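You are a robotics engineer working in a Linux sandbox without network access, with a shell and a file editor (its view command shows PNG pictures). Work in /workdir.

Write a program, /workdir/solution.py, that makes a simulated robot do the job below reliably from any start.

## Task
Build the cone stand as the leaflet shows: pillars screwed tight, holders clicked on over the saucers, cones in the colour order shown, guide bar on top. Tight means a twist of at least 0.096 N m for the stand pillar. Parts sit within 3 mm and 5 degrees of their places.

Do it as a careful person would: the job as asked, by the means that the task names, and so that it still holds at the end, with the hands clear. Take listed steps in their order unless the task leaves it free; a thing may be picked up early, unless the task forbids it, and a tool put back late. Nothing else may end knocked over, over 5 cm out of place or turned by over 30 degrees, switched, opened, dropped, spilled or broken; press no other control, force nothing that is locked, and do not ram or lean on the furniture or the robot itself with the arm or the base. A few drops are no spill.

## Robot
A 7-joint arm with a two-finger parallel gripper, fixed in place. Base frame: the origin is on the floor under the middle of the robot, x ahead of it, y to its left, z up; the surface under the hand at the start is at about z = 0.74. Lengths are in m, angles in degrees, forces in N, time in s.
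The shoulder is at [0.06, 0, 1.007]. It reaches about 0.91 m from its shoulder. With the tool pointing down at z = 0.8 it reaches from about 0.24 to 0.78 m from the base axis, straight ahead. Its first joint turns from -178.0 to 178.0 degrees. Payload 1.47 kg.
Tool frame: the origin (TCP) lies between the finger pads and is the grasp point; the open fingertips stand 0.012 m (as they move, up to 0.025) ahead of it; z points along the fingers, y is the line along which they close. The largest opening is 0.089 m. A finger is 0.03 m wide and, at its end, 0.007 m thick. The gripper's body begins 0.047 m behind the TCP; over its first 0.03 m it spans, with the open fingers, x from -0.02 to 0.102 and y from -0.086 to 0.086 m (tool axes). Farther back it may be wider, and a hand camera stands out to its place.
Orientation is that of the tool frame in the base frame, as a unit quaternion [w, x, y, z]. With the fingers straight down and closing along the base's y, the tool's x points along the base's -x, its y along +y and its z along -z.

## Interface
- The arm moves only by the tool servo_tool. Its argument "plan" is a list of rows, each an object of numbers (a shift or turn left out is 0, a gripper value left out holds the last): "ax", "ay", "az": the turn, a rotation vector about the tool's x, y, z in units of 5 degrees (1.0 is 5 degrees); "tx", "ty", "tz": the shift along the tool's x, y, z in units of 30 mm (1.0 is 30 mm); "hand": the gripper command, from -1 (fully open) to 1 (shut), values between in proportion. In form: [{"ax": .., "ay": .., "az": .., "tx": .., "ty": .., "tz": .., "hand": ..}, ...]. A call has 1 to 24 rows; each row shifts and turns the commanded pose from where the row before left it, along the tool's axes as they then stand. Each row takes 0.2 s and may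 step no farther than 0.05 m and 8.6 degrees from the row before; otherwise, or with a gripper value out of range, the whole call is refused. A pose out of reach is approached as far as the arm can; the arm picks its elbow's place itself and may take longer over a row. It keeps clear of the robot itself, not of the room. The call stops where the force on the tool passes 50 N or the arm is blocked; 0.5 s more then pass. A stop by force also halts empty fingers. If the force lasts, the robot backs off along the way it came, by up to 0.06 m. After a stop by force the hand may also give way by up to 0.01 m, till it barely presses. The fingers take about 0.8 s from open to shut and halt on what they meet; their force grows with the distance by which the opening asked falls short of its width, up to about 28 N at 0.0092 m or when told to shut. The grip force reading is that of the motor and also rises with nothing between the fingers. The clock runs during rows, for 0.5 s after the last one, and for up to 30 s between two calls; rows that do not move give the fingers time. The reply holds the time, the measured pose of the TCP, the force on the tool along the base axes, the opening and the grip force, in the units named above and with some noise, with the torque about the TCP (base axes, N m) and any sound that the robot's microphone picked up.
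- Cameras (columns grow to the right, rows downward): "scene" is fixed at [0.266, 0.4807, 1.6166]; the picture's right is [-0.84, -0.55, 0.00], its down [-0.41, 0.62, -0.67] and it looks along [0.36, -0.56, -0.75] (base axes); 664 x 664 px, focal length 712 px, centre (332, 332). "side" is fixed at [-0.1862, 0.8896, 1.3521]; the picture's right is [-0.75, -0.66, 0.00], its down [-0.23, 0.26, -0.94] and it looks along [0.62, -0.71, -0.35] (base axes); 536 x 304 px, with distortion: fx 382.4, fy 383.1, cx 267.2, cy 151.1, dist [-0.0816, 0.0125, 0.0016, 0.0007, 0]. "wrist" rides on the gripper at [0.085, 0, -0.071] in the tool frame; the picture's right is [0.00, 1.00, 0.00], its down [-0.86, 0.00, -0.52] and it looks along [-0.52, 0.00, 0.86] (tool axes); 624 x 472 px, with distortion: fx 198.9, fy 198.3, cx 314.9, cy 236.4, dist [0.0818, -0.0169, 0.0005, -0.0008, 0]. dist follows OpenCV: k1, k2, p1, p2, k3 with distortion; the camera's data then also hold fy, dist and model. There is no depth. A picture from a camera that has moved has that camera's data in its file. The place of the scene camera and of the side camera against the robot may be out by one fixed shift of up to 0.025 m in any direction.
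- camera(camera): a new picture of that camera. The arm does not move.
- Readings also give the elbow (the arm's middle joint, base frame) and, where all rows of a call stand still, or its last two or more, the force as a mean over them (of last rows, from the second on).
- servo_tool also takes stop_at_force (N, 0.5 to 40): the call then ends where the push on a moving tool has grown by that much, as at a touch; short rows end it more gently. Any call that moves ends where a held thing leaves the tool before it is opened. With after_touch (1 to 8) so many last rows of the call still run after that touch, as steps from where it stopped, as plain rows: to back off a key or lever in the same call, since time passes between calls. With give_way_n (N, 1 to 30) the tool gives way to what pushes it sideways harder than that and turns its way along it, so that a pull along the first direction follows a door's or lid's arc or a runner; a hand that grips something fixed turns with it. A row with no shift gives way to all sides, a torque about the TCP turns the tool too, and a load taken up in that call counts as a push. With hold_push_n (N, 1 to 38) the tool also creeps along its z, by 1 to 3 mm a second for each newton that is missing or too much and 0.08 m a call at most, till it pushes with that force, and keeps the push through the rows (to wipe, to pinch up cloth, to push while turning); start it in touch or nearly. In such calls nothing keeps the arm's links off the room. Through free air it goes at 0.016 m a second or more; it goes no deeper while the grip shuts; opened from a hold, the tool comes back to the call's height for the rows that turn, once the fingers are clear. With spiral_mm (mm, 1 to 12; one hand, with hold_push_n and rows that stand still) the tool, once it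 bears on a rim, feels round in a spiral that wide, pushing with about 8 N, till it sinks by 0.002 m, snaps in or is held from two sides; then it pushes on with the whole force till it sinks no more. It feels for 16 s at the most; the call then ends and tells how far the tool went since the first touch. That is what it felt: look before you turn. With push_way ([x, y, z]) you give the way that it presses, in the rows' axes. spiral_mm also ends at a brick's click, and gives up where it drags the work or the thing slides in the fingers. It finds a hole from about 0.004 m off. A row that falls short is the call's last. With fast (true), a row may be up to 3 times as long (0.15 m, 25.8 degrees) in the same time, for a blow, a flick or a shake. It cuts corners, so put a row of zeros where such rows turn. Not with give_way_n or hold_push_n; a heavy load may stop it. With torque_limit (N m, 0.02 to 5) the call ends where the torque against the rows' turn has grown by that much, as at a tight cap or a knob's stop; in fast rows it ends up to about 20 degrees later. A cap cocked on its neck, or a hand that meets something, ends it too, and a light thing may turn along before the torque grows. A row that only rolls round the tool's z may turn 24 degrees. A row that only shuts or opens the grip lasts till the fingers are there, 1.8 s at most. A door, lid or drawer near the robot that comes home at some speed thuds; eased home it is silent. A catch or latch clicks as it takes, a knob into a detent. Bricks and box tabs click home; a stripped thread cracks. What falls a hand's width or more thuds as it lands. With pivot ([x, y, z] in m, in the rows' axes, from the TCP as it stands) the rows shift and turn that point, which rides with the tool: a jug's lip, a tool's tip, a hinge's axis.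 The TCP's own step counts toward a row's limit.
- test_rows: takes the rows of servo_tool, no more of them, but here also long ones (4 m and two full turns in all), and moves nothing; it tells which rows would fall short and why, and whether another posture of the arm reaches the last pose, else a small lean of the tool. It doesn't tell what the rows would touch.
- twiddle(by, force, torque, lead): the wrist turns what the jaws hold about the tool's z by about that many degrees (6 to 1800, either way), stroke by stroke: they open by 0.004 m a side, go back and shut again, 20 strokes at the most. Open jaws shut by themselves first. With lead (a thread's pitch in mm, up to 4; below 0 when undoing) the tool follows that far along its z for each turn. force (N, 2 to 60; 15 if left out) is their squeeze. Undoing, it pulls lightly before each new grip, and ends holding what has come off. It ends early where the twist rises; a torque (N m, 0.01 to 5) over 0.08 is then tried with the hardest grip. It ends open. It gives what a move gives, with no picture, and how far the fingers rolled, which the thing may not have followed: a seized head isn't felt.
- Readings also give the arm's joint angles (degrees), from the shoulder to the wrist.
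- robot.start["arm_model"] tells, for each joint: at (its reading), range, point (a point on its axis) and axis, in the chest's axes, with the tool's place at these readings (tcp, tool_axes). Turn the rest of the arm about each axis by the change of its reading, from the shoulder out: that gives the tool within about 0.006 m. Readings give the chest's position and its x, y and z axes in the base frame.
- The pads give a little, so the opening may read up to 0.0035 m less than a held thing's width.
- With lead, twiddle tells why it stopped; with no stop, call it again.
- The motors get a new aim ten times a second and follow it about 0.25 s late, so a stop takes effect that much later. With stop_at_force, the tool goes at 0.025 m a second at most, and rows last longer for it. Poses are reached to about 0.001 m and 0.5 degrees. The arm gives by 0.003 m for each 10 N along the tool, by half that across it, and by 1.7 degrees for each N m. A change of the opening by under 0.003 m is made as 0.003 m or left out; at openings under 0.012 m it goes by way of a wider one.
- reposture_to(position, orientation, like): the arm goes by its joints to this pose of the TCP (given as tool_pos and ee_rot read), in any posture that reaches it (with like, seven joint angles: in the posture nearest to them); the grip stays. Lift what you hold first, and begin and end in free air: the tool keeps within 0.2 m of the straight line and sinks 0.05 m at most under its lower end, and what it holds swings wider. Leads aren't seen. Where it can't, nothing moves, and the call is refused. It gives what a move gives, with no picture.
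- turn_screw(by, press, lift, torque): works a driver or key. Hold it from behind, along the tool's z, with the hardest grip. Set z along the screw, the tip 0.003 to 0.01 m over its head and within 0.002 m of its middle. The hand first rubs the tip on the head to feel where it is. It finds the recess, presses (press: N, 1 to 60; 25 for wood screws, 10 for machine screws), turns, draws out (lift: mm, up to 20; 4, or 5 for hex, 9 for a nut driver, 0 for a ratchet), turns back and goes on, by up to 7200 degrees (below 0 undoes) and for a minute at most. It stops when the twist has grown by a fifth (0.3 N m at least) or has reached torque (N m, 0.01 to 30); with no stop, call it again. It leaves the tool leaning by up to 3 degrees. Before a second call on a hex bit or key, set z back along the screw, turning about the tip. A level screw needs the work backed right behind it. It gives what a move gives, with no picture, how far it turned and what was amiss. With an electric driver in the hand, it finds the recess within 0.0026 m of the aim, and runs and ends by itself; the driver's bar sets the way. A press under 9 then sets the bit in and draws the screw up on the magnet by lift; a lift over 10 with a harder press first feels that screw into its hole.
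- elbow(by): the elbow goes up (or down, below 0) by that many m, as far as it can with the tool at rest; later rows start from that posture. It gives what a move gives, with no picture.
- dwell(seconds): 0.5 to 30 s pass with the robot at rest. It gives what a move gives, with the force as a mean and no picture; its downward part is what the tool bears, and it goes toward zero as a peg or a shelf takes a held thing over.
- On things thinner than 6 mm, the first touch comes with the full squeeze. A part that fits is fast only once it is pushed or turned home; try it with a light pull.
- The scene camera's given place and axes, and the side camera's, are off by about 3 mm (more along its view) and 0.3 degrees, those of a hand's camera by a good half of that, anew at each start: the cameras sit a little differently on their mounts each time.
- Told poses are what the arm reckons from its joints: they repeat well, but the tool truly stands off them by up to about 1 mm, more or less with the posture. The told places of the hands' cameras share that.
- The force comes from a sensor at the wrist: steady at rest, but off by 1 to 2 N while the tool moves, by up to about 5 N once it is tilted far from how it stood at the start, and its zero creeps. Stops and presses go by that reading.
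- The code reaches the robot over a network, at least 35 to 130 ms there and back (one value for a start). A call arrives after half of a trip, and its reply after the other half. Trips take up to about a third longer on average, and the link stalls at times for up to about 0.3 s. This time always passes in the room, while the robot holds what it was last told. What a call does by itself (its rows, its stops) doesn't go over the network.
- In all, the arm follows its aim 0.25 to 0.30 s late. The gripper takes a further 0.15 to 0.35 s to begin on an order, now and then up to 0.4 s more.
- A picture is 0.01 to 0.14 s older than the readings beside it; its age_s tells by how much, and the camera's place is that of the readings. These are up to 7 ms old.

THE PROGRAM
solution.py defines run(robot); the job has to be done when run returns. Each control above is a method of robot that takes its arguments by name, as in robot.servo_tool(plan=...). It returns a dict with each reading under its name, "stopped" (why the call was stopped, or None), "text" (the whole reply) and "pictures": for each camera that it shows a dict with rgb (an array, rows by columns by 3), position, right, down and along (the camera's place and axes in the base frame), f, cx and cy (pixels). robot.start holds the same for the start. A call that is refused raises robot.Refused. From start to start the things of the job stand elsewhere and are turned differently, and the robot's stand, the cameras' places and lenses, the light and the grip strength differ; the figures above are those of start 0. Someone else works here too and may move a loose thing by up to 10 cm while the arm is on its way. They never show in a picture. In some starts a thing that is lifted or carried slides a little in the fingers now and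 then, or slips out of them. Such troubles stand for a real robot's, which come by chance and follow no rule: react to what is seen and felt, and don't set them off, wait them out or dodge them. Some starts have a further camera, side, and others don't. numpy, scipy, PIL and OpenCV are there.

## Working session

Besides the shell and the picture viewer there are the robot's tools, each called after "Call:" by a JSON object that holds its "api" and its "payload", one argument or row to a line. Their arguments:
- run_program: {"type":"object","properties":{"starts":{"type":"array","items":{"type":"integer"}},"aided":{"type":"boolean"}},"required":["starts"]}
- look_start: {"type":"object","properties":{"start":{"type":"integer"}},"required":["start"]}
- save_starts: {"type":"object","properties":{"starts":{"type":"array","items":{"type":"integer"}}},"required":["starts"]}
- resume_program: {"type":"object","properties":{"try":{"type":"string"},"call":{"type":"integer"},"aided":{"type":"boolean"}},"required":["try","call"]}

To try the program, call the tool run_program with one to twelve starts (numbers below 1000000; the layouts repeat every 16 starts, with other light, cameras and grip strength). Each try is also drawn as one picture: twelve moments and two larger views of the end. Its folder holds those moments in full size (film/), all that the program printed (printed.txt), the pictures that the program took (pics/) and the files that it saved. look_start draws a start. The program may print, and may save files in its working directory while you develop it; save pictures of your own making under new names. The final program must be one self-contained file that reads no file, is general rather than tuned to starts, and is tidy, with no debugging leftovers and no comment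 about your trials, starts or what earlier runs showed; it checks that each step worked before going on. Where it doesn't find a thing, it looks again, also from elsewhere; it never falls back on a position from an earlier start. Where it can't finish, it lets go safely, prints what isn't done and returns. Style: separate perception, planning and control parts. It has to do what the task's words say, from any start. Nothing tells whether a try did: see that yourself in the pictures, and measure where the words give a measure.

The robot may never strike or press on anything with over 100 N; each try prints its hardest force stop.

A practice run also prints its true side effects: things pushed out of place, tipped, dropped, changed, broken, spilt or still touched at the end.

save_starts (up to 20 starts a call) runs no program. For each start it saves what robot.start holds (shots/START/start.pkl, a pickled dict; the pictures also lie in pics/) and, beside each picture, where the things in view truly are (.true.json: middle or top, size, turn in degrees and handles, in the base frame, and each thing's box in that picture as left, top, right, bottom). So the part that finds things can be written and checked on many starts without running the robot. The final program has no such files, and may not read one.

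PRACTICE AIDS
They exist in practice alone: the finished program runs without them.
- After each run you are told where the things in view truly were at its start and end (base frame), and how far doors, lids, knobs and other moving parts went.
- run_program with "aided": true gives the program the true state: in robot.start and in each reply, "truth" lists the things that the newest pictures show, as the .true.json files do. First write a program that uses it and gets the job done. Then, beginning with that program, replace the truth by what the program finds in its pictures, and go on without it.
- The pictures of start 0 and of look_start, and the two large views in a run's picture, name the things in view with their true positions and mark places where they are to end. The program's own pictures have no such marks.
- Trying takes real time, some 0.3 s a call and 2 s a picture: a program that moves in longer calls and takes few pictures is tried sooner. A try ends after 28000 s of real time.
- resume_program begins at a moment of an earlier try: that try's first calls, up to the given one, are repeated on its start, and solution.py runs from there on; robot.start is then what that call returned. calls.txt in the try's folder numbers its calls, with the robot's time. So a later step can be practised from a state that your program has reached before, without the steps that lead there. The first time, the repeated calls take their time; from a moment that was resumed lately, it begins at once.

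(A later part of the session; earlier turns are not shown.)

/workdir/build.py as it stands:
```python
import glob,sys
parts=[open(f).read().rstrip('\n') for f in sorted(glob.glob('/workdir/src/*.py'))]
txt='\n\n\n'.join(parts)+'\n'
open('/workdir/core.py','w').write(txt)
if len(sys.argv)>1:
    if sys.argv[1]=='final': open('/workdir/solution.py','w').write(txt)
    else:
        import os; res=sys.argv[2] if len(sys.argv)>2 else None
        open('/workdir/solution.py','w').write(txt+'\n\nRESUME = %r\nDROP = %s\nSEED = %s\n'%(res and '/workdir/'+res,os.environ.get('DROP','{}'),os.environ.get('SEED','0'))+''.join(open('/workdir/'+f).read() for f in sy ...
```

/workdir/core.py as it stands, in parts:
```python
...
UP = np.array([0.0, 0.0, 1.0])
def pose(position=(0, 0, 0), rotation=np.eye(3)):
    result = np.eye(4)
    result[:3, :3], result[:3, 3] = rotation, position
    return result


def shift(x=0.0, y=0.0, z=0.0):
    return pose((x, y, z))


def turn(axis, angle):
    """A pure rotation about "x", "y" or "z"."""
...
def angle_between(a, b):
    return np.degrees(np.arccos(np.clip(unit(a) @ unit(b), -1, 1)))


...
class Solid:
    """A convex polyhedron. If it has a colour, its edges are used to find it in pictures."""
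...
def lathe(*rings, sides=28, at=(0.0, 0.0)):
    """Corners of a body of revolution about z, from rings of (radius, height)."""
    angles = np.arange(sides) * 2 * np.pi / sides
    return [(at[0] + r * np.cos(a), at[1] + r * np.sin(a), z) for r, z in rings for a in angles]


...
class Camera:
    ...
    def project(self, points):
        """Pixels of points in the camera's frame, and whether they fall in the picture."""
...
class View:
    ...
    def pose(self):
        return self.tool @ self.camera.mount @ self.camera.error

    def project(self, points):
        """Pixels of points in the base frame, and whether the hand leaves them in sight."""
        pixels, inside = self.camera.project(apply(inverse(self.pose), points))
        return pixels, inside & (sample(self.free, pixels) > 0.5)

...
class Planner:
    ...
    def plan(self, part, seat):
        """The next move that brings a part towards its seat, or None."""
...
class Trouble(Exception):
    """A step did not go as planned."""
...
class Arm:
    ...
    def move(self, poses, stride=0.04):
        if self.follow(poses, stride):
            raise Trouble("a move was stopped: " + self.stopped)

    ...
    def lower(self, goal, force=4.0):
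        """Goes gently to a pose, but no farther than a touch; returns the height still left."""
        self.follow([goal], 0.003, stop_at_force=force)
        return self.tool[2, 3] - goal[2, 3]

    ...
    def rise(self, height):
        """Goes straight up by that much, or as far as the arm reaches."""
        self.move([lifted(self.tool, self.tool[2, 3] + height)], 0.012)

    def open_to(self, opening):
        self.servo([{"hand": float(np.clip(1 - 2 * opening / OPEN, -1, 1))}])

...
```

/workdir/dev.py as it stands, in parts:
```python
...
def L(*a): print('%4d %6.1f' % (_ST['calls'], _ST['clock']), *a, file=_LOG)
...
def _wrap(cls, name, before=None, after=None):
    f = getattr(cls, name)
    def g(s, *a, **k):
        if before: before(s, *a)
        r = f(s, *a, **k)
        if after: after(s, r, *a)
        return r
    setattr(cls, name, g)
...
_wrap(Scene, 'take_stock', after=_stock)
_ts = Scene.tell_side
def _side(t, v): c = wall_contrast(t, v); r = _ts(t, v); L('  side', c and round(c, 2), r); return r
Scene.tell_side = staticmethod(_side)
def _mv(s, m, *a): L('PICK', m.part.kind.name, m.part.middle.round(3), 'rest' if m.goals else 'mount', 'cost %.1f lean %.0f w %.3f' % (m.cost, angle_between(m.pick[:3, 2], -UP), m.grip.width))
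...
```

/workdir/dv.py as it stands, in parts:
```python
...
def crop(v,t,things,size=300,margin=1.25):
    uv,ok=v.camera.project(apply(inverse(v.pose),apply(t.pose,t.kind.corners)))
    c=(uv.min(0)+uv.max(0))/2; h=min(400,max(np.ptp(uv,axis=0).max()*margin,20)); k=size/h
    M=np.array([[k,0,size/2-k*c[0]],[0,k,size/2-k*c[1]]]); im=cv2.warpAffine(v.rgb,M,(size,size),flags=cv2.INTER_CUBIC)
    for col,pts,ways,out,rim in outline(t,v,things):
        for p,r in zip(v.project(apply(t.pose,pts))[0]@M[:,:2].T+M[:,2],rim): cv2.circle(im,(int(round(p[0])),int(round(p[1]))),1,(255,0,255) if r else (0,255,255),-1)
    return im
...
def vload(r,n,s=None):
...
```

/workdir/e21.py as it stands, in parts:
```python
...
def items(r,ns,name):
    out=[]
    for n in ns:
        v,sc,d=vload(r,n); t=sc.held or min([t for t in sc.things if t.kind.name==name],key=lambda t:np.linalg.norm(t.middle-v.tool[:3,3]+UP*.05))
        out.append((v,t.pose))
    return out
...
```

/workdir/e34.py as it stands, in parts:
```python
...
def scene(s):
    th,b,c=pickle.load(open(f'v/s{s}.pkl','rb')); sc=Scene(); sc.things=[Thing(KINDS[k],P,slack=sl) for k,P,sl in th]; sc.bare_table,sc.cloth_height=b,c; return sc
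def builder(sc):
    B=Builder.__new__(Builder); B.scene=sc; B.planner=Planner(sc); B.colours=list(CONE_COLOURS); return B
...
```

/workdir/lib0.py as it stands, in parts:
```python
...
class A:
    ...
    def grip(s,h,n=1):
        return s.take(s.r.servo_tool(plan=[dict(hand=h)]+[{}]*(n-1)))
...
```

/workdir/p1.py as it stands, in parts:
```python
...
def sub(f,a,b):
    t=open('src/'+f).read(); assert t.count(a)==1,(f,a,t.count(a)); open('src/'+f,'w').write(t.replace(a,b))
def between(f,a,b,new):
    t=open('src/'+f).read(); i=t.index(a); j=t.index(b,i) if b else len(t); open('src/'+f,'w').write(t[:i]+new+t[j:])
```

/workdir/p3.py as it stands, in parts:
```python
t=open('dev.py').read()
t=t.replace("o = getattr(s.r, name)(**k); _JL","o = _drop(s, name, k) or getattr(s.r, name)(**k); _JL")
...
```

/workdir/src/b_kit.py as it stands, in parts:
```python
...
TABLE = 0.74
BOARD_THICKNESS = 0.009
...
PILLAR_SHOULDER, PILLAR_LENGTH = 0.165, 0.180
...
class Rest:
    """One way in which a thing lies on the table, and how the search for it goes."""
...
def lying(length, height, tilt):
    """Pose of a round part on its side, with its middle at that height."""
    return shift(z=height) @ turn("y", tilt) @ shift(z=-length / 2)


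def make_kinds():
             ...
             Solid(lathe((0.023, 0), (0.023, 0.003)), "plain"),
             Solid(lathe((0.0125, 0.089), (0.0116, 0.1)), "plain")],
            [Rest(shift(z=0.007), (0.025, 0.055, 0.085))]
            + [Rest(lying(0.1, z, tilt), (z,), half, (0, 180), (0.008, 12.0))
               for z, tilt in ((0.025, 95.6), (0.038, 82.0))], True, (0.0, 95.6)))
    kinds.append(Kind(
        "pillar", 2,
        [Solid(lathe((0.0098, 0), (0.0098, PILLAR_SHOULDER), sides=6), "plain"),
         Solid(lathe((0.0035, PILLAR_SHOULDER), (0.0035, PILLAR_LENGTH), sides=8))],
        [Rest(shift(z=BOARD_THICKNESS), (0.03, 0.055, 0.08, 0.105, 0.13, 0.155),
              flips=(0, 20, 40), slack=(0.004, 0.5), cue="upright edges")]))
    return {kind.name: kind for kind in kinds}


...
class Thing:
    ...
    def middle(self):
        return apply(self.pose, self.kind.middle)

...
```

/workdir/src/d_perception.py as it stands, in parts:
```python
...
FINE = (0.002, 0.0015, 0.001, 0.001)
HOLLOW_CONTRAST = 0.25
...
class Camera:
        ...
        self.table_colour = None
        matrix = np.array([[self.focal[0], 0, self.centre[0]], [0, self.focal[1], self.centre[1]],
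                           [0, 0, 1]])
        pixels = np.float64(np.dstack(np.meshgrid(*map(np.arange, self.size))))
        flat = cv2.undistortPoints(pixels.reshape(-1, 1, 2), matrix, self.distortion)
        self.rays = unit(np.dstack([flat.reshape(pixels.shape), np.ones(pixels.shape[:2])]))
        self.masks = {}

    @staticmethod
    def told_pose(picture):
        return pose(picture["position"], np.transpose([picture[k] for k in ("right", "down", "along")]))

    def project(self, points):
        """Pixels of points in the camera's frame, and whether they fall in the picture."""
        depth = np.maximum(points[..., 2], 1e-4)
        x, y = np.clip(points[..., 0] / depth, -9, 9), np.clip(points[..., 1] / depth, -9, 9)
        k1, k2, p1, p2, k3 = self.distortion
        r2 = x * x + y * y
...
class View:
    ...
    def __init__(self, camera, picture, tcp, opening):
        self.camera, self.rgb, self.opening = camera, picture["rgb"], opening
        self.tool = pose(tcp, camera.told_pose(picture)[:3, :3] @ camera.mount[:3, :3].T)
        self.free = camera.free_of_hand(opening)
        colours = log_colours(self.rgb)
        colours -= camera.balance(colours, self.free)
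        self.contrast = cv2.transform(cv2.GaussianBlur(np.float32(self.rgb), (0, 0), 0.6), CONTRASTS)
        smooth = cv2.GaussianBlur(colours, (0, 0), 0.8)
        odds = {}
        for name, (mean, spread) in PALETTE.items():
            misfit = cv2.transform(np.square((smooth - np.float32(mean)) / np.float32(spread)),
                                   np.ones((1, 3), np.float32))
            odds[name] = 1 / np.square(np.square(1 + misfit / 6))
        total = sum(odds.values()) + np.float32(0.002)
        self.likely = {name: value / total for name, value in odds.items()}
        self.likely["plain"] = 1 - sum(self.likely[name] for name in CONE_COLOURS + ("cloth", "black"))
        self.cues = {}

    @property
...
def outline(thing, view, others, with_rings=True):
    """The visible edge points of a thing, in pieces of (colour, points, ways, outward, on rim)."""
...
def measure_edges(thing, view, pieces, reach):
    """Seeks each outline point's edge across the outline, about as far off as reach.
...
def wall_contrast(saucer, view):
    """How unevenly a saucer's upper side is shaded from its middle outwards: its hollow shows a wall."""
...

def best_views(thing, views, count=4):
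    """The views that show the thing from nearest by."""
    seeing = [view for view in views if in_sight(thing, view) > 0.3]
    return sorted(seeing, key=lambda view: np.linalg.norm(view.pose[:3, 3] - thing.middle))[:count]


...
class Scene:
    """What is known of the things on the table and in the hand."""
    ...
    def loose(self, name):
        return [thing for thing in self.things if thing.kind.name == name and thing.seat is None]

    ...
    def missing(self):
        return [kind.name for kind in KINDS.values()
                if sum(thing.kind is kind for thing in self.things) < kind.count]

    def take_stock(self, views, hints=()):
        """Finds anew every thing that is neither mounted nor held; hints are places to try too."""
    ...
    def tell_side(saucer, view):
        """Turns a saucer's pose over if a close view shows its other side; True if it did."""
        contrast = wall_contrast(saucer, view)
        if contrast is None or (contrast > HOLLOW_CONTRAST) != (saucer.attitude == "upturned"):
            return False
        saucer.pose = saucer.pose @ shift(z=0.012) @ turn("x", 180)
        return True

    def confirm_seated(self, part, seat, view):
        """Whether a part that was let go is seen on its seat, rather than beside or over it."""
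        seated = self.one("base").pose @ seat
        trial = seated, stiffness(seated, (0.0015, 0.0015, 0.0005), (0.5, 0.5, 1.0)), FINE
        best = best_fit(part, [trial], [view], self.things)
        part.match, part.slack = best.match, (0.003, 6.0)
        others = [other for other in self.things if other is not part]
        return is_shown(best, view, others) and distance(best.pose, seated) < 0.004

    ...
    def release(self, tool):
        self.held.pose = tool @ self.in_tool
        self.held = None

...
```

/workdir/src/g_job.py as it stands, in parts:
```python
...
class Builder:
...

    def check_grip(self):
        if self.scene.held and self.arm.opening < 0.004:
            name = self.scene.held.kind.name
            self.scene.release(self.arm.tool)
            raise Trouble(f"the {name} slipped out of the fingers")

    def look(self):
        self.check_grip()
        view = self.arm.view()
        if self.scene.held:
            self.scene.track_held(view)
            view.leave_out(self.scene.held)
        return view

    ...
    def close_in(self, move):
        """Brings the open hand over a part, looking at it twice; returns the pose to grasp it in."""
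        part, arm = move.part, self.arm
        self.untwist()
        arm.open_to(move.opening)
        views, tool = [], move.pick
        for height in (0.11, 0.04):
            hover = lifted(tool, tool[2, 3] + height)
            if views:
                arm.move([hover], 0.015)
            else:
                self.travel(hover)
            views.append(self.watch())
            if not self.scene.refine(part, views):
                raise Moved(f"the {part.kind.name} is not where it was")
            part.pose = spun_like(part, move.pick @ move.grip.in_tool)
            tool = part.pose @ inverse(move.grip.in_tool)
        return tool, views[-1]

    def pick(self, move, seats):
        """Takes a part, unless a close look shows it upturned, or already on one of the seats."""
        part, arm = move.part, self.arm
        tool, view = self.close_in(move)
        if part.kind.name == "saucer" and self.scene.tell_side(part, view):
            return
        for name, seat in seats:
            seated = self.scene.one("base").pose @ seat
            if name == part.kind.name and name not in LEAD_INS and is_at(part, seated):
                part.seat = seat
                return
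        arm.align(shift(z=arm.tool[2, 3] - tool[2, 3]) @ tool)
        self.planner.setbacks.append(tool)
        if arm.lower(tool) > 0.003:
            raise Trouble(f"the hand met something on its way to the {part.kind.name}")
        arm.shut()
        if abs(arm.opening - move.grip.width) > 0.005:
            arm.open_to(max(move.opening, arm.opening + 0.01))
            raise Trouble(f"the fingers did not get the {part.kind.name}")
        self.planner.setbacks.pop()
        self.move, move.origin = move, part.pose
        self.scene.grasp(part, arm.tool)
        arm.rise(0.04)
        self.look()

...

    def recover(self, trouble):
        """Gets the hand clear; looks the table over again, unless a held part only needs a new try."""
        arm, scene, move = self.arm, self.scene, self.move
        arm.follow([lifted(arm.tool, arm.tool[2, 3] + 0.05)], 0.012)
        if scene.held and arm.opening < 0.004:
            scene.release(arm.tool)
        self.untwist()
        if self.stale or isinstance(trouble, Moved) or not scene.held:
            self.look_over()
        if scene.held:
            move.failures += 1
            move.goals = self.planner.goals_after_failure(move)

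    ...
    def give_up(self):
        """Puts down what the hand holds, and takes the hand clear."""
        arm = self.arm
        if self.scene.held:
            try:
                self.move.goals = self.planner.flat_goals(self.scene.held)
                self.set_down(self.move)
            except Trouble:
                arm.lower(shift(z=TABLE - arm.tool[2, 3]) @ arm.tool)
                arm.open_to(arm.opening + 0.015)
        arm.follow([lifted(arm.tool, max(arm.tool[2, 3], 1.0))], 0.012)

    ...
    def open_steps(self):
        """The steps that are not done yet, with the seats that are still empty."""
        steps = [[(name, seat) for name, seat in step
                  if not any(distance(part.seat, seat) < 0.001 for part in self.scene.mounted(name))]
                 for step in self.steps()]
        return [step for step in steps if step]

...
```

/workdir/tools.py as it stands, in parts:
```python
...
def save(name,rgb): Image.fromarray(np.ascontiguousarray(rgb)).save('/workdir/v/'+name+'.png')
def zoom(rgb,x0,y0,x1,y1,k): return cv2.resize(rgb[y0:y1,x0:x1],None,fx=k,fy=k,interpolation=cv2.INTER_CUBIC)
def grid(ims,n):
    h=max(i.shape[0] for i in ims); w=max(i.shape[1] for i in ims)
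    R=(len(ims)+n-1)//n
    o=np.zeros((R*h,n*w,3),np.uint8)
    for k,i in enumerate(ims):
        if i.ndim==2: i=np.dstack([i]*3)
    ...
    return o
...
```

Call:
{"api": "run_program", "payload": {
  "starts": [12,13,14,15,18,22],
  "aided": true
}}

```text
start 12: the program ran to its end; ended at 124 s after 61 calls; force stops 0; side effects: stand pillar1 is still touched; picture: runs/025_start12/film.png
truly, at the start (base frame, m): cone stand base middle [0.581, 0.082, 0.774], turned 168.0 degrees; cone saucer middle [0.489, 0.297, 0.755], turned -44.0 degrees; overlocker cone middle [0.728, 0.382, 0.799], turned -142.0 degrees; cone saucer middle [0.629, 0.292, 0.755], turned 121.0 degrees; overlocker cone middle [0.522, 0.4, 0.799], turned 90.0 degrees; cone saucer middle [0.712, 0.3, 0.755], turned 90.0 degrees; overlocker cone middle [0.617, 0.378, 0.799], turned -1.0 degrees; thread guide bar middle [0.617, -0.305, 0.761], turned 0.0 degrees; stand pillar middle [0.637, -0.235, 0.839], turned 90.0 degrees; stand pillar middle [0.717, -0.235, 0.839], turned 90.0 degrees; cone holder middle [0.628, -0.149, 0.764], turned -88.0 degrees; cone holder middle [0.704, -0.178, 0.764], turned 143.0 degrees; cone holder middle [0.543, -0.253, 0.764], turned -72.0 degrees
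truly, at the end (base frame, m): cone stand base middle [0.581, 0.082, 0.774], turned 168.0 degrees; cone saucer middle [0.489, 0.297, 0.755], turned -44.0 degrees; overlocker cone middle [0.728, 0.382, 0.799], turned -142.0 degrees; cone saucer middle [0.629, 0.292, 0.755], turned 121.0 degrees; overlocker cone middle [0.522, 0.4, 0.799], turned 90.0 degrees; cone saucer middle [0.712, 0.3, 0.755], turned 90.0 degrees; overlocker cone middle [0.617, 0.378, 0.799], turned -1.0 degrees; thread guide bar middle [0.617, -0.305, 0.761], turned 0.0 degrees; stand pillar middle [0.742, -0.032, 0.748], turned -10.0 degrees; stand pillar middle [0.584, 0.079, 0.904], turned -179.0 degrees; cone holder middle [0.631, -0.149, 0.764], turned -24.0 degrees; cone holder middle [0.703, -0.18, 0.764], turned -155.0 degrees; cone holder middle [0.541, -0.254, 0.764], turned -121.0 degrees; cone stand leaflet middle [0.862, 0.061, 0.873], turned -90.0 degrees; cone parts board middle [0.617, 0.35, 0.744], turned -90.0 degrees; pillar parts board middle [0.617, -0.23, 0.749], turned -90.0 degrees
29 DROPPED pillar
41 DROPPED pillar
The cone stand is built.
end 61 123.7

start 13: the program ran to its end; ended at 141 s after 70 calls; force stops 0; side effects: stand pillar1 is still touched; picture: runs/025_start13/film.png
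truly, at the start (base frame, m): cone stand base middle [0.572, -0.081, 0.774], turned -18.0 degrees; cone saucer middle [0.482, 0.112, 0.755], turned 66.0 degrees; overlocker cone middle [0.825, 0.255, 0.763], turned 66.0 degrees; cone saucer middle [0.603, 0.108, 0.755], turned 179.0 degrees; overlocker cone middle [0.488, 0.277, 0.799], turned 104.0 degrees; cone saucer middle [0.683, 0.134, 0.755], turned -85.0 degrees; overlocker cone middle [0.597, 0.252, 0.799], turned -125.0 degrees; thread guide bar middle [0.617, -0.455, 0.761], turned 0.0 degrees; stand pillar middle [0.637, -0.385, 0.839], turned 90.0 degrees; stand pillar middle [0.717, -0.385, 0.839], turned 90.0 degrees; cone holder middle [0.666, -0.333, 0.764], turned -118.0 degrees; cone holder middle [0.513, -0.17, 0.755], turned 136.0 degrees; cone holder middle [0.712, -0.224, 0.755], turned 40.0 degrees; cone parts board middle [0.608, 0.191, 0.744], turned -88.0 degrees; cone stand leaflet middle [0.862, -0.089, 0.873], turned -90.0 degrees
truly, at the end (base frame, m): cone stand base middle [0.572, -0.081, 0.774], turned -18.0 degrees; cone saucer middle [0.482, 0.112, 0.755], turned 66.0 degrees; overlocker cone middle [0.825, 0.255, 0.763], turned 66.0 degrees; cone saucer middle [0.603, 0.108, 0.755], turned 179.0 degrees; overlocker cone middle [0.488, 0.277, 0.799], turned 104.0 degrees; cone saucer middle [0.683, 0.134, 0.755], turned -85.0 degrees; overlocker cone middle [0.597, 0.252, 0.799], turned -125.0 degrees; thread guide bar middle [0.617, -0.455, 0.761], turned 0.0 degrees; stand pillar middle [0.419, -0.172, 0.748], turned -145.0 degrees; stand pillar middle [0.573, -0.109, 0.906], turned -122.0 degrees; cone holder middle [0.666, -0.333, 0.764], turned -118.0 degrees; cone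 holder middle [0.513, -0.17, 0.755], turned 136.0 degrees; cone holder middle [0.712, -0.224, 0.755], turned 40.0 degrees; cone stand leaflet middle [0.862, -0.089, 0.873], turned -90.0 degrees; pillar parts board middle [0.617, -0.38, 0.749], turned -90.0 degrees; cone parts board middle [0.608, 0.191, 0.744], turned -88.0 degrees
33 DROPPED pillar
50 DROPPED pillar
The cone stand is built.
end 70 141.1

start 14: the program ran to its end; ended at 130 s after 66 calls; force stops 0; side effects: none; picture: runs/025_start14/film.png
truly, at the start (base frame, m): cone stand base middle [0.556, -0.032, 0.774], turned 95.0 degrees; cone saucer middle [0.488, 0.199, 0.755], turned 17.0 degrees; overlocker cone middle [0.807, 0.403, 0.763], turned -36.0 degrees; cone saucer middle [0.578, 0.227, 0.755], turned 45.0 degrees; overlocker cone middle [0.474, 0.324, 0.799], turned -159.0 degrees; cone saucer middle [0.712, 0.2, 0.755], turned 90.0 degrees; overlocker cone middle [0.622, 0.326, 0.799], turned 2.0 degrees; thread guide bar middle [0.617, -0.405, 0.761], turned 0.0 degrees; stand pillar middle [0.637, -0.335, 0.839], turned 90.0 degrees; stand pillar middle [0.717, -0.335, 0.839], turned 90.0 degrees; cone holder middle [0.627, -0.278, 0.764], turned -93.0 degrees; cone holder middle [0.587, -0.344, 0.764], turned -78.0 degrees; cone holder middle [0.65, -0.18, 0.755], turned 140.0 degrees; cone parts board middle [0.617, 0.25, 0.744], turned -90.0 degrees; blue sample shorts middle [0.599, 0.493, 0.771], its own corners (two of the hem, then the upper outer ends) [[0.558, 0.453, 0.741], [0.685, 0.481, 0.742], [0.649, 0.531, 0.741], [0.514, 0.54, 0.741]], the middle of its top edge [0.603, 0.601, 0.744], 23% lying open
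truly, at the end (base frame, m): cone stand base middle [0.556, -0.032, 0.774], turned 95.0 degrees; cone saucer middle [0.488, 0.199, 0.755], turned 17.0 degrees; overlocker cone middle [0.807, 0.403, 0.763], turned -36.0 degrees; cone saucer middle [0.578, 0.227, 0.755], turned 45.0 degrees; overlocker cone middle [0.474, 0.324, 0.799], turned -159.0 degrees; cone saucer middle [0.712, 0.2, 0.755], turned 90.0 degrees; overlocker cone middle [0.622, 0.326, 0.799], turned 2.0 degrees; thread guide bar middle [0.617, -0.405, 0.761], turned 0.0 degrees; stand pillar middle [0.505, -0.223, 0.757], turned -129.0 degrees; stand pillar middle [0.676, 0.006, 0.748], turned -90.0 degrees; cone holder middle [0.633, -0.303, 0.764], turned -90.0 degrees; cone holder middle [0.587, -0.344, 0.764], turned -81.0 degrees; cone holder middle [0.65, -0.18, 0.755], turned 140.0 degrees; cone stand leaflet middle [0.862, -0.039, 0.873], turned -90.0 degrees; pillar parts board middle [0.617, -0.33, 0.749], turned -90.0 degrees; cone parts board middle [0.617, 0.25, 0.744], turned -90.0 degrees
34 DROPPED pillar
46 DROPPED pillar
The cone stand is built.
end 66 130.1

start 15: the program ran to its end; ended at 133 s after 67 calls; force stops 0; side effects: none; picture: runs/025_start15/film.png
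truly, at the start (base frame, m): cone stand base middle [0.578, 0.061, 0.774], turned 8.0 degrees; cone saucer middle [0.485, 0.293, 0.755], turned 66.0 degrees; overlocker cone middle [0.755, 0.39, 0.799], turned 164.0 degrees; cone saucer middle [0.614, 0.292, 0.755], turned 91.0 degrees; overlocker cone middle [0.496, 0.388, 0.799], turned -138.0 degrees; cone saucer middle [0.709, 0.293, 0.755], turned 91.0 degrees; overlocker cone middle [0.653, 0.493, 0.768], turned 179.0 degrees; thread guide bar middle [0.617, -0.305, 0.761], turned 0.0 degrees; stand pillar middle [0.637, -0.235, 0.839], turned 90.0 degrees; stand pillar middle [0.717, -0.235, 0.839], turned 90.0 degrees; cone holder middle [0.566, -0.096, 0.755], turned 141.0 degrees; cone holder middle [0.577, -0.2, 0.764], turned -126.0 degrees; cone holder middle [0.526, -0.065, 0.755], turned -14.0 degrees; cone parts board middle [0.613, 0.342, 0.744], turned -89.0 degrees; blue sample shorts middle [0.602, 0.593, 0.767], its own corners (two of the hem, then the upper outer ends) [[0.558, 0.553, 0.741], [0.685, 0.582, 0.742], [0.65, 0.631, 0.741], [0.514, 0.64, 0.741]], the middle of its top edge [0.604, 0.701, 0.745], 24% lying open
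truly, at the end (base frame, m): cone stand base middle [0.578, 0.061, 0.774], turned 8.0 degrees; cone saucer middle [0.485, 0.293, 0.755], turned 66.0 degrees; overlocker cone middle [0.755, 0.39, 0.799], turned 164.0 degrees; cone saucer middle [0.614, 0.292, 0.755], turned 91.0 degrees; overlocker cone middle [0.496, 0.388, 0.799], turned -138.0 degrees; cone saucer middle [0.709, 0.293, 0.755], turned 91.0 degrees; overlocker cone middle [0.653, 0.493, 0.768], turned 179.0 degrees; thread guide bar middle [0.617, -0.305, 0.761], turned 0.0 degrees; stand pillar middle [0.738, -0.019, 0.748], turned -101.0 degrees; stand pillar middle [0.772, 0.107, 0.819], turned 75.0 degrees; cone holder middle [0.567, -0.096, 0.755], turned 140.0 degrees; cone holder middle [0.577, -0.2, 0.764], turned -126.0 degrees; cone holder middle [0.526, -0.065, 0.755], turned -14.0 degrees; cone stand leaflet middle [0.865, 0.06, 0.873], turned -90.0 degrees; pillar parts board middle [0.617, -0.23, 0.749], turned -90.0 degrees; cone parts board middle [0.613, 0.342, 0.744], turned -89.0 degrees
32 DROPPED pillar
47 DROPPED pillar
The cone stand is built.
end 67 133.3

start 18: the program ran to its end; ended at 109 s after 50 calls; force stops 0; side effects: none; picture: runs/025_start18/film.png
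truly, at the start (base frame, m): cone stand base middle [0.55, 0.011, 0.774], turned 8.0 degrees; cone saucer middle [0.509, 0.161, 0.755], turned -123.0 degrees; overlocker cone middle [0.773, 0.397, 0.763], turned 115.0 degrees; cone saucer middle [0.603, 0.212, 0.755], turned -102.0 degrees; overlocker cone middle [0.514, 0.333, 0.799], turned 38.0 degrees; cone saucer middle [0.694, 0.191, 0.755], turned 91.0 degrees; overlocker cone middle [0.608, 0.337, 0.799], turned 41.0 degrees; thread guide bar middle [0.617, -0.405, 0.761], turned 0.0 degrees; stand pillar middle [0.637, -0.335, 0.839], turned 90.0 degrees; stand pillar middle [0.717, -0.335, 0.839], turned 90.0 degrees; cone holder middle [0.686, -0.174, 0.755], turned 92.0 degrees; cone holder middle [0.519, -0.351, 0.764], turned -143.0 degrees; cone holder middle [0.656, -0.292, 0.764], turned -98.0 degrees; cone parts board middle [0.598, 0.239, 0.744], turned -89.0 degrees
truly, at the end (base frame, m): cone stand base middle [0.553, 0.011, 0.774], turned 8.0 degrees; cone saucer middle [0.509, 0.161, 0.755], turned -123.0 degrees; overlocker cone middle [0.773, 0.397, 0.763], turned 115.0 degrees; cone saucer middle [0.603, 0.212, 0.755], turned -102.0 degrees; overlocker cone middle [0.514, 0.333, 0.799], turned 38.0 degrees; cone saucer middle [0.694, 0.191, 0.755], turned 91.0 degrees; overlocker cone middle [0.608, 0.337, 0.799], turned 41.0 degrees; thread guide bar middle [0.617, -0.405, 0.761], turned 0.0 degrees; stand pillar middle [0.417, -0.021, 0.764], turned 99.0 degrees; stand pillar middle [0.649, -0.203, 0.83], turned 88.0 degrees; cone holder middle [0.686, -0.174, 0.755], turned 92.0 degrees; cone holder middle [0.519, -0.351, 0.764], turned -143.0 degrees; cone holder middle [0.656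, -0.292, 0.764], turned -98.0 degrees; cone parts board middle [0.598, 0.239, 0.744], turned -89.0 degrees; cone stand leaflet middle [0.862, -0.039, 0.873], turned -90.0 degrees; pillar parts board middle [0.617, -0.33, 0.749], turned -90.0 degrees
30 DROPPED pillar
44 DROPPED pillar
49 TROUBLE a move was stopped: stopped in row 6: the held thing left the tool; th
Stopped: a move was stopped: stopped in row 6: the held thing left the tool; the commanded pose is now the measured one. Not mounted: pillar, pillar, saucer, saucer, saucer, holder, holder, holder, red cone, teal cone, yellow cone, bar.
end 50 109.2

start 22: the program ran to its end; ended at 129 s after 67 calls; force stops 0; side effects: none; picture: runs/025_start22/film.png
truly, at the start (base frame, m): cone stand base middle [0.568, 0.001, 0.774], turned 161.0 degrees; cone saucer middle [0.521, 0.269, 0.755], turned 107.0 degrees; overlocker cone middle [0.76, 0.417, 0.799], turned 159.0 degrees; cone saucer middle [0.617, 0.3, 0.755], turned 90.0 degrees; overlocker cone middle [0.389, 0.374, 0.763], turned -91.0 degrees; cone saucer middle [0.712, 0.3, 0.755], turned 90.0 degrees; overlocker cone middle [0.587, 0.433, 0.799], turned 72.0 degrees; thread guide bar middle [0.624, -0.298, 0.761], turned 1.0 degrees; stand pillar middle [0.643, -0.228, 0.839], turned 91.0 degrees; stand pillar middle [0.723, -0.227, 0.839], turned 91.0 degrees; cone holder middle [0.563, -0.237, 0.764], turned -124.0 degrees; cone holder middle [0.588, -0.168, 0.764], turned 3.0 degrees; cone holder middle [0.688, -0.174, 0.764], turned 90.0 degrees; pillar parts board middle [0.623, -0.223, 0.749], turned -89.0 degrees
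truly, at the end (base frame, m): cone stand base middle [0.568, 0.001, 0.774], turned 161.0 degrees; cone saucer middle [0.521, 0.269, 0.755], turned 107.0 degrees; overlocker cone middle [0.76, 0.417, 0.799], turned 159.0 degrees; cone saucer middle [0.617, 0.3, 0.755], turned 90.0 degrees; overlocker cone middle [0.389, 0.374, 0.763], turned -91.0 degrees; cone saucer middle [0.712, 0.3, 0.755], turned 90.0 degrees; overlocker cone middle [0.587, 0.433, 0.799], turned 72.0 degrees; thread guide bar middle [0.624, -0.298, 0.761], turned 1.0 degrees; stand pillar middle [0.671, -0.042, 0.846], turned 81.0 degrees; stand pillar middle [0.616, -0.191, 0.839], turned 89.0 degrees; cone holder middle [0.566, -0.239, 0.764], turned -62.0 degrees; cone holder middle [0.577, -0.148, 0.764], turned 108.0 degrees; cone holder middle [0.686, -0.174, 0.764], turned 140.0 degrees; pillar parts board middle [0.623, -0.223, 0.749], turned -89.0 degrees; cone stand leaflet middle [0.866, 0.07, 0.873], turned -89.0 degrees; cone parts board middle [0.617, 0.35, 0.744], turned -90.0 degrees
32 DROPPED pillar
47 DROPPED pillar
The cone stand is built.
end 67 128.4
```

```bash
cd /workdir; grep -h FINAL runs/025_*/log.txt | tr '\n' ' '; cat > e35.py <<'E'
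from dv import *
ims=[]
for r,s,n in [(24,10,12),(24,10,18),(24,10,20),(24,5,39),(25,12,17),(25,13,20)]:
    v,sc,d=vload(r,n,s); print(v.opening,[t['centre'] for t in d['truth'] if 'stand pillar' in t['name']],v.tool[:3,3])
    ims.append(zoom(v.rgb,255,130,375,420,2)[:, 30:-30])
save('a',grid(ims,6))
E
python e35.py
```

```text
  43   92.7 FINAL from v16   52  108.9 FINAL from v16   48   99.0 FINAL from v16   49  101.4 FINAL from v16   46  102.7 FINAL from v16   49   98.2 FINAL from v16 0.0168 [[0.64, -0.242, 0.879], [0.721, -0.242, 0.839]] [ 0.6398 -0.2419  0.9344]
0.0168 [[0.444, 0.093, 0.846], [0.719, -0.242, 0.854]] [ 0.7201 -0.2421  0.9326]
0.0168 [[0.444, 0.093, 0.846], [0.697, 0.11, 0.855]] [0.6981 0.1103 0.9159]
0.0169 [[0.683, -0.048, 0.846], [0.56, -0.289, 0.879]] [ 0.5605 -0.2886  0.9349]
0.0172 [[0.742, -0.032, 0.748], [0.495, 0.074, 0.935]] [0.4545 0.0696 1.0206]
0.0172 [[0.419, -0.172, 0.748], [0.712, 0.113, 0.91]] [0.7087 0.114  1.    ]
```

View /workdir/v/a.png

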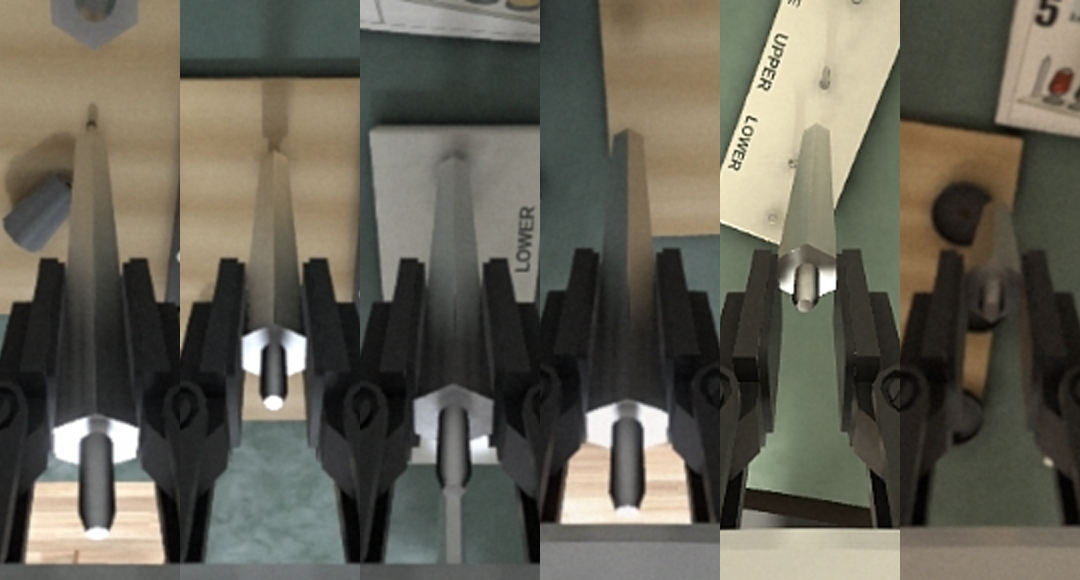

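```bash
cd /workdir; cat > e35.py <<'E'
from dv import *
ims=[]
for s in (12,13,14,15,22):
    row=[]
    for n in range(16,25):
        try: v,sc,d=vload(25,n,s)
        except: break
        for t in d['truth']:
            if 'stand pillar' in t['name'] and t['tilt']>20:
                uv,ok=v.project(np.array(t['centre'])[None]); 
                if ok[0]:
                    c=uv[0]; M=np.array([[1.,0,100-c[0]],[0,1,100-c[1]]]); row.append((np.linalg.norm(v.pose[:3,3]-t['centre']),t['centre'],t['tilt'],cv2.warpAffine(v.rgb,M,(200,200))))
    row.sort(key=lambda r:r[0]); print(s,{(tuple(r[1]),r[2]) for r in row})
    ims+=[r[3] for r in row[:6]]+[np.zeros((200,200,3),np.uint8)]*max(0,6-len(row)) if row else []
save('a',grid(ims,6))
E
python e35.py
```

```text
12 {((0.742, -0.032, 0.748), 90)}
13 {((0.419, -0.172, 0.748), 90)}
14 {((0.505, -0.223, 0.757), 90), ((0.676, 0.006, 0.748), 90)}
15 {((0.772, 0.107, 0.819), 52), ((0.738, -0.019, 0.748), 90)}
22 set()
```

View /workdir/v/a.png

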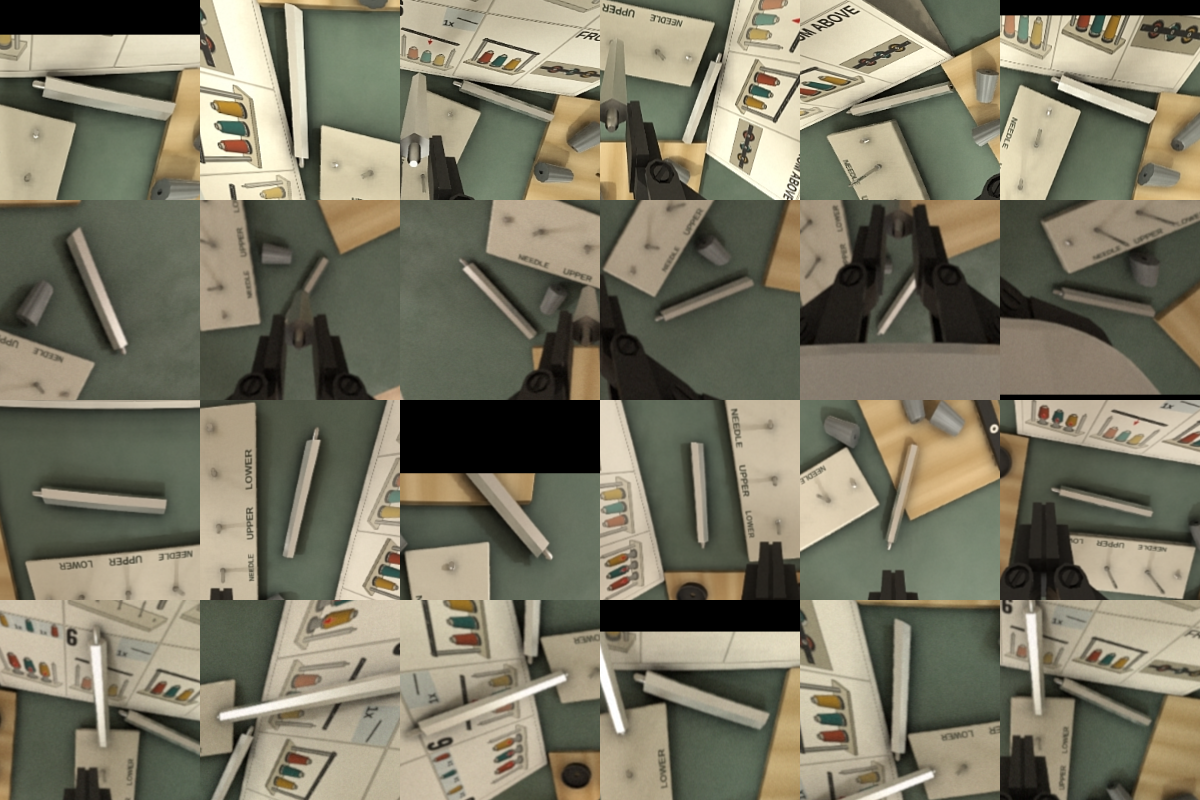

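```bash
cd /workdir; cat > p2.py <<'E'
from p1 import *
f='b_kit.py'
between(f,'         Solid(lathe((0.0035, PILLAR_SHOULDER)','    return {kind.name','''         Solid(lathe((0.0035, PILLAR_SHOULDER), (0.0035, PILLAR_LENGTH - 0.004), (0.002, PILLAR_LENGTH),
                     sides=8), "plain")],
        [Rest(shift(z=BOARD_THICKNESS), (0.03, 0.055, 0.08, 0.105, 0.13, 0.155),
              flips=(0, 20, 40), slack=(0.004, 0.5), cue="upright edges"),
         Rest(lying(PILLAR_SHOULDER, 0.0085 + between, 90) @ turn("z", 30), (0.014,), fine, (0, 180),
              (0.006, 6.0), "pale")], level_tilts=(0.0, 90.0)))
''')
f='d_perception.py'
sub(f,'''        self.cues = {}
''','''        self.likely["pale"] = self.likely["white"] + self.likely["grey"]
        self.cues = {}
''')
sub(f,'''def best_views(thing''','''def pin_support(pillar, views, others):
    """How well the views bear out a pillar's pin at the end where its pose has it."""
    pieces = [[piece for piece in outline(pillar, view, others) if piece[1][:, 2].min() > 0.16]
              for view in views]
    rows = np.vstack([measure_edges(pillar, view, some, FINE[1]) for view, some in zip(views, pieces)])
    return rows[:, 1].sum() / (len(rows) + 5)


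def turned_over(part):
    """A part like this one, with its body in the same place but its ends swapped."""
    height = part.kind.solids[0].corners[:, 2].max()
    return Thing(part.kind, part.pose @ shift(z=height) @ turn("x", 180), slack=part.slack)


def best_views(thing''')
between(f,'    @staticmethod\n    def tell_side','    def confirm_seated','''    def tell_ends(self, part, views):
        """Swaps a part's ends if close views show that they were mixed up; True if it did."""
        swapped, others = turned_over(part), [thing for thing in self.things if thing is not part]
        if part.kind.name == "saucer":
            contrast = wall_contrast(part, views[-1])
            wrong = contrast is not None and (contrast > HOLLOW_CONTRAST) == (part.attitude == "upturned")
        else:
            wrong = (part.kind.name == "pillar" and part.attitude == "lying"
                     and pin_support(swapped, views, others) > 1.5 * pin_support(part, views, others) + 0.03)
        if wrong:
            part.pose = swapped.pose
        return wrong

''')
f='g_job.py'
sub(f,'return tool, views[-1]','return tool, views')
sub(f,'''        tool, view = self.close_in(move)
        if part.kind.name == "saucer" and self.scene.tell_side(part, view):''','''        tool, views = self.close_in(move)
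        if self.scene.tell_ends(part, views):''')
sub(f,'a close look shows it upturned, or already on one of the seats','a close look shows it the other way round, or already on a seat')
between(f,'    def check_grip','    def look(','''    def has_lost_grip(self):
        return self.scene.held and self.arm.opening < self.move.grip.width - 0.008

    def check_grip(self):
        if self.has_lost_grip():
            raise Trouble(f"the {self.scene.held.kind.name} has slipped")

''')
sub(f,'''        if scene.held and arm.opening < 0.004:
            scene.release(arm.tool)
''','''        if self.has_lost_grip():
            self.let_go()
''')
sub(f,'''    def recover(''','''    def let_go(self):
        """Opens the hand; what it may still hold is first lowered onto whatever lies under it."""
        arm, holding = self.arm, self.arm.opening > 0.002
        if holding:
            arm.lower(shift(z=TABLE + 0.02 - arm.tool[2, 3]) @ arm.tool, 2.0)
        arm.open_to(arm.opening + 0.025)
        self.scene.release(arm.tool)
        if holding:
            arm.rise(0.06)

    def recover(''')
sub(f,'''                arm.lower(shift(z=TABLE - arm.tool[2, 3]) @ arm.tool)
                arm.open_to(arm.opening + 0.015)
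''','''                self.let_go()
''')
t=open('dev.py').read()
i=t.index('_ts = Scene.tell_side'); j=t.index('\n',t.index('Scene.tell_side = static'))
t=t[:i]+"""def _side(s, r, t, v):
    if t.kind.name == 'saucer': L('  ends', r, np.round(wall_contrast(t, v[-1]) or -1, 2))
    if t.kind.name == 'pillar' and t.attitude == 'lying': L('  ends', r, [round(pin_support(x, v, [o for o in s.things if o is not t]), 2) for x in (t, turned_over(t))])
_wrap(Scene, 'tell_ends', after=_side)"""+t[j:]
open('dev.py','w').write(t)
E
python p2.py; cat > e36.py <<'E'
from dv import *
from e34 import *
ims=[]
for s in map(int,sys.argv[1:]):
    vs=[];T={}
    for n in range(16,25):
        v,sc,d=vload(25,n,s); vs.append(v)
        for t in d['truth']:
            if 'stand pillar' in t['name']: T[tuple(t['centre'])]=t['tilt']
    t0=time.time(); sc.take_stock(vs[:6]); print(s,'%.0fs'%(time.time()-t0),sc.missing(),[k for k in T.items() if k[0][2]<.86])
    for t in sc.loose('pillar'):
        bv=best_views(t,vs[:6]); o=[x for x in sc.things if x is not t]
        print('    ',t.middle.round(3),'tilt %.0f m%.2f'%(t.tilt,t.match),'pin %.2f %.2f'%(pin_support(t,bv,o),pin_support(turned_over(t),bv,o)))
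        ims.append(crop(bv[0],t,sc.things,250))
        B=builder(sc); m=B.planner.plan(t,B.open_steps()[0][0][1])
        print('       plan',m and ('%.1f'%m.cost,m.resting_goals and m.resting_goals.__name__,'lean %.0f'%angle_between(m.pick[:3,2],-UP)))
save('a',grid(ims,4))
E
python e36.py 12 13 14 15 22
```

```text
12 11s [] [((0.742, -0.032, 0.748), 90)]
     [ 0.744 -0.033  0.749] tilt 90 m0.58 pin 0.52 0.12
       plan ('6.5', 'lying_goals', 'lean 1')
     [0.757 0.091 0.838] tilt 0 m0.19 pin 0.10 0.05
       plan ('0.5', None, 'lean 7')
13 10s [] [((0.419, -0.172, 0.748), 90)]
     [ 0.419 -0.172  0.749] tilt 90 m0.48 pin 0.37 0.11
       plan ('2.0', None, 'lean 48')
     [0.772 0.046 0.749] tilt 90 m0.24 pin 0.14 0.10
       plan None
14 10s [] [((0.505, -0.223, 0.757), 90), ((0.676, 0.006, 0.748), 90)]
     [0.676 0.006 0.749] tilt 90 m0.53 pin 0.50 0.13
       plan ('1.7', None, 'lean 40')
     [ 0.505 -0.223  0.758] tilt 90 m0.46 pin 0.39 0.08
       plan ('2.9', None, 'lean 40')
15 10s [] [((0.738, -0.019, 0.748), 90), ((0.772, 0.107, 0.819), 52)]
     [ 0.738 -0.019  0.749] tilt 90 m0.45 pin 0.50 0.15
       plan ('5.7', 'lying_goals', 'lean 1')
     [ 0.774 -0.074  0.751] tilt 90 m0.21 pin 0.11 0.12
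       plan None
22 10s [] [((0.671, -0.042, 0.846), 0), ((0.616, -0.191, 0.839), 0)]
     [ 0.616 -0.191  0.839] tilt 0 m0.49 pin 0.36 0.00
       plan ('0.0', None, 'lean 0')
     [ 0.74  -0.313  0.838] tilt 0 m0.20 pin 0.21 0.00
       plan ('1.6', None, 'lean 20')
```

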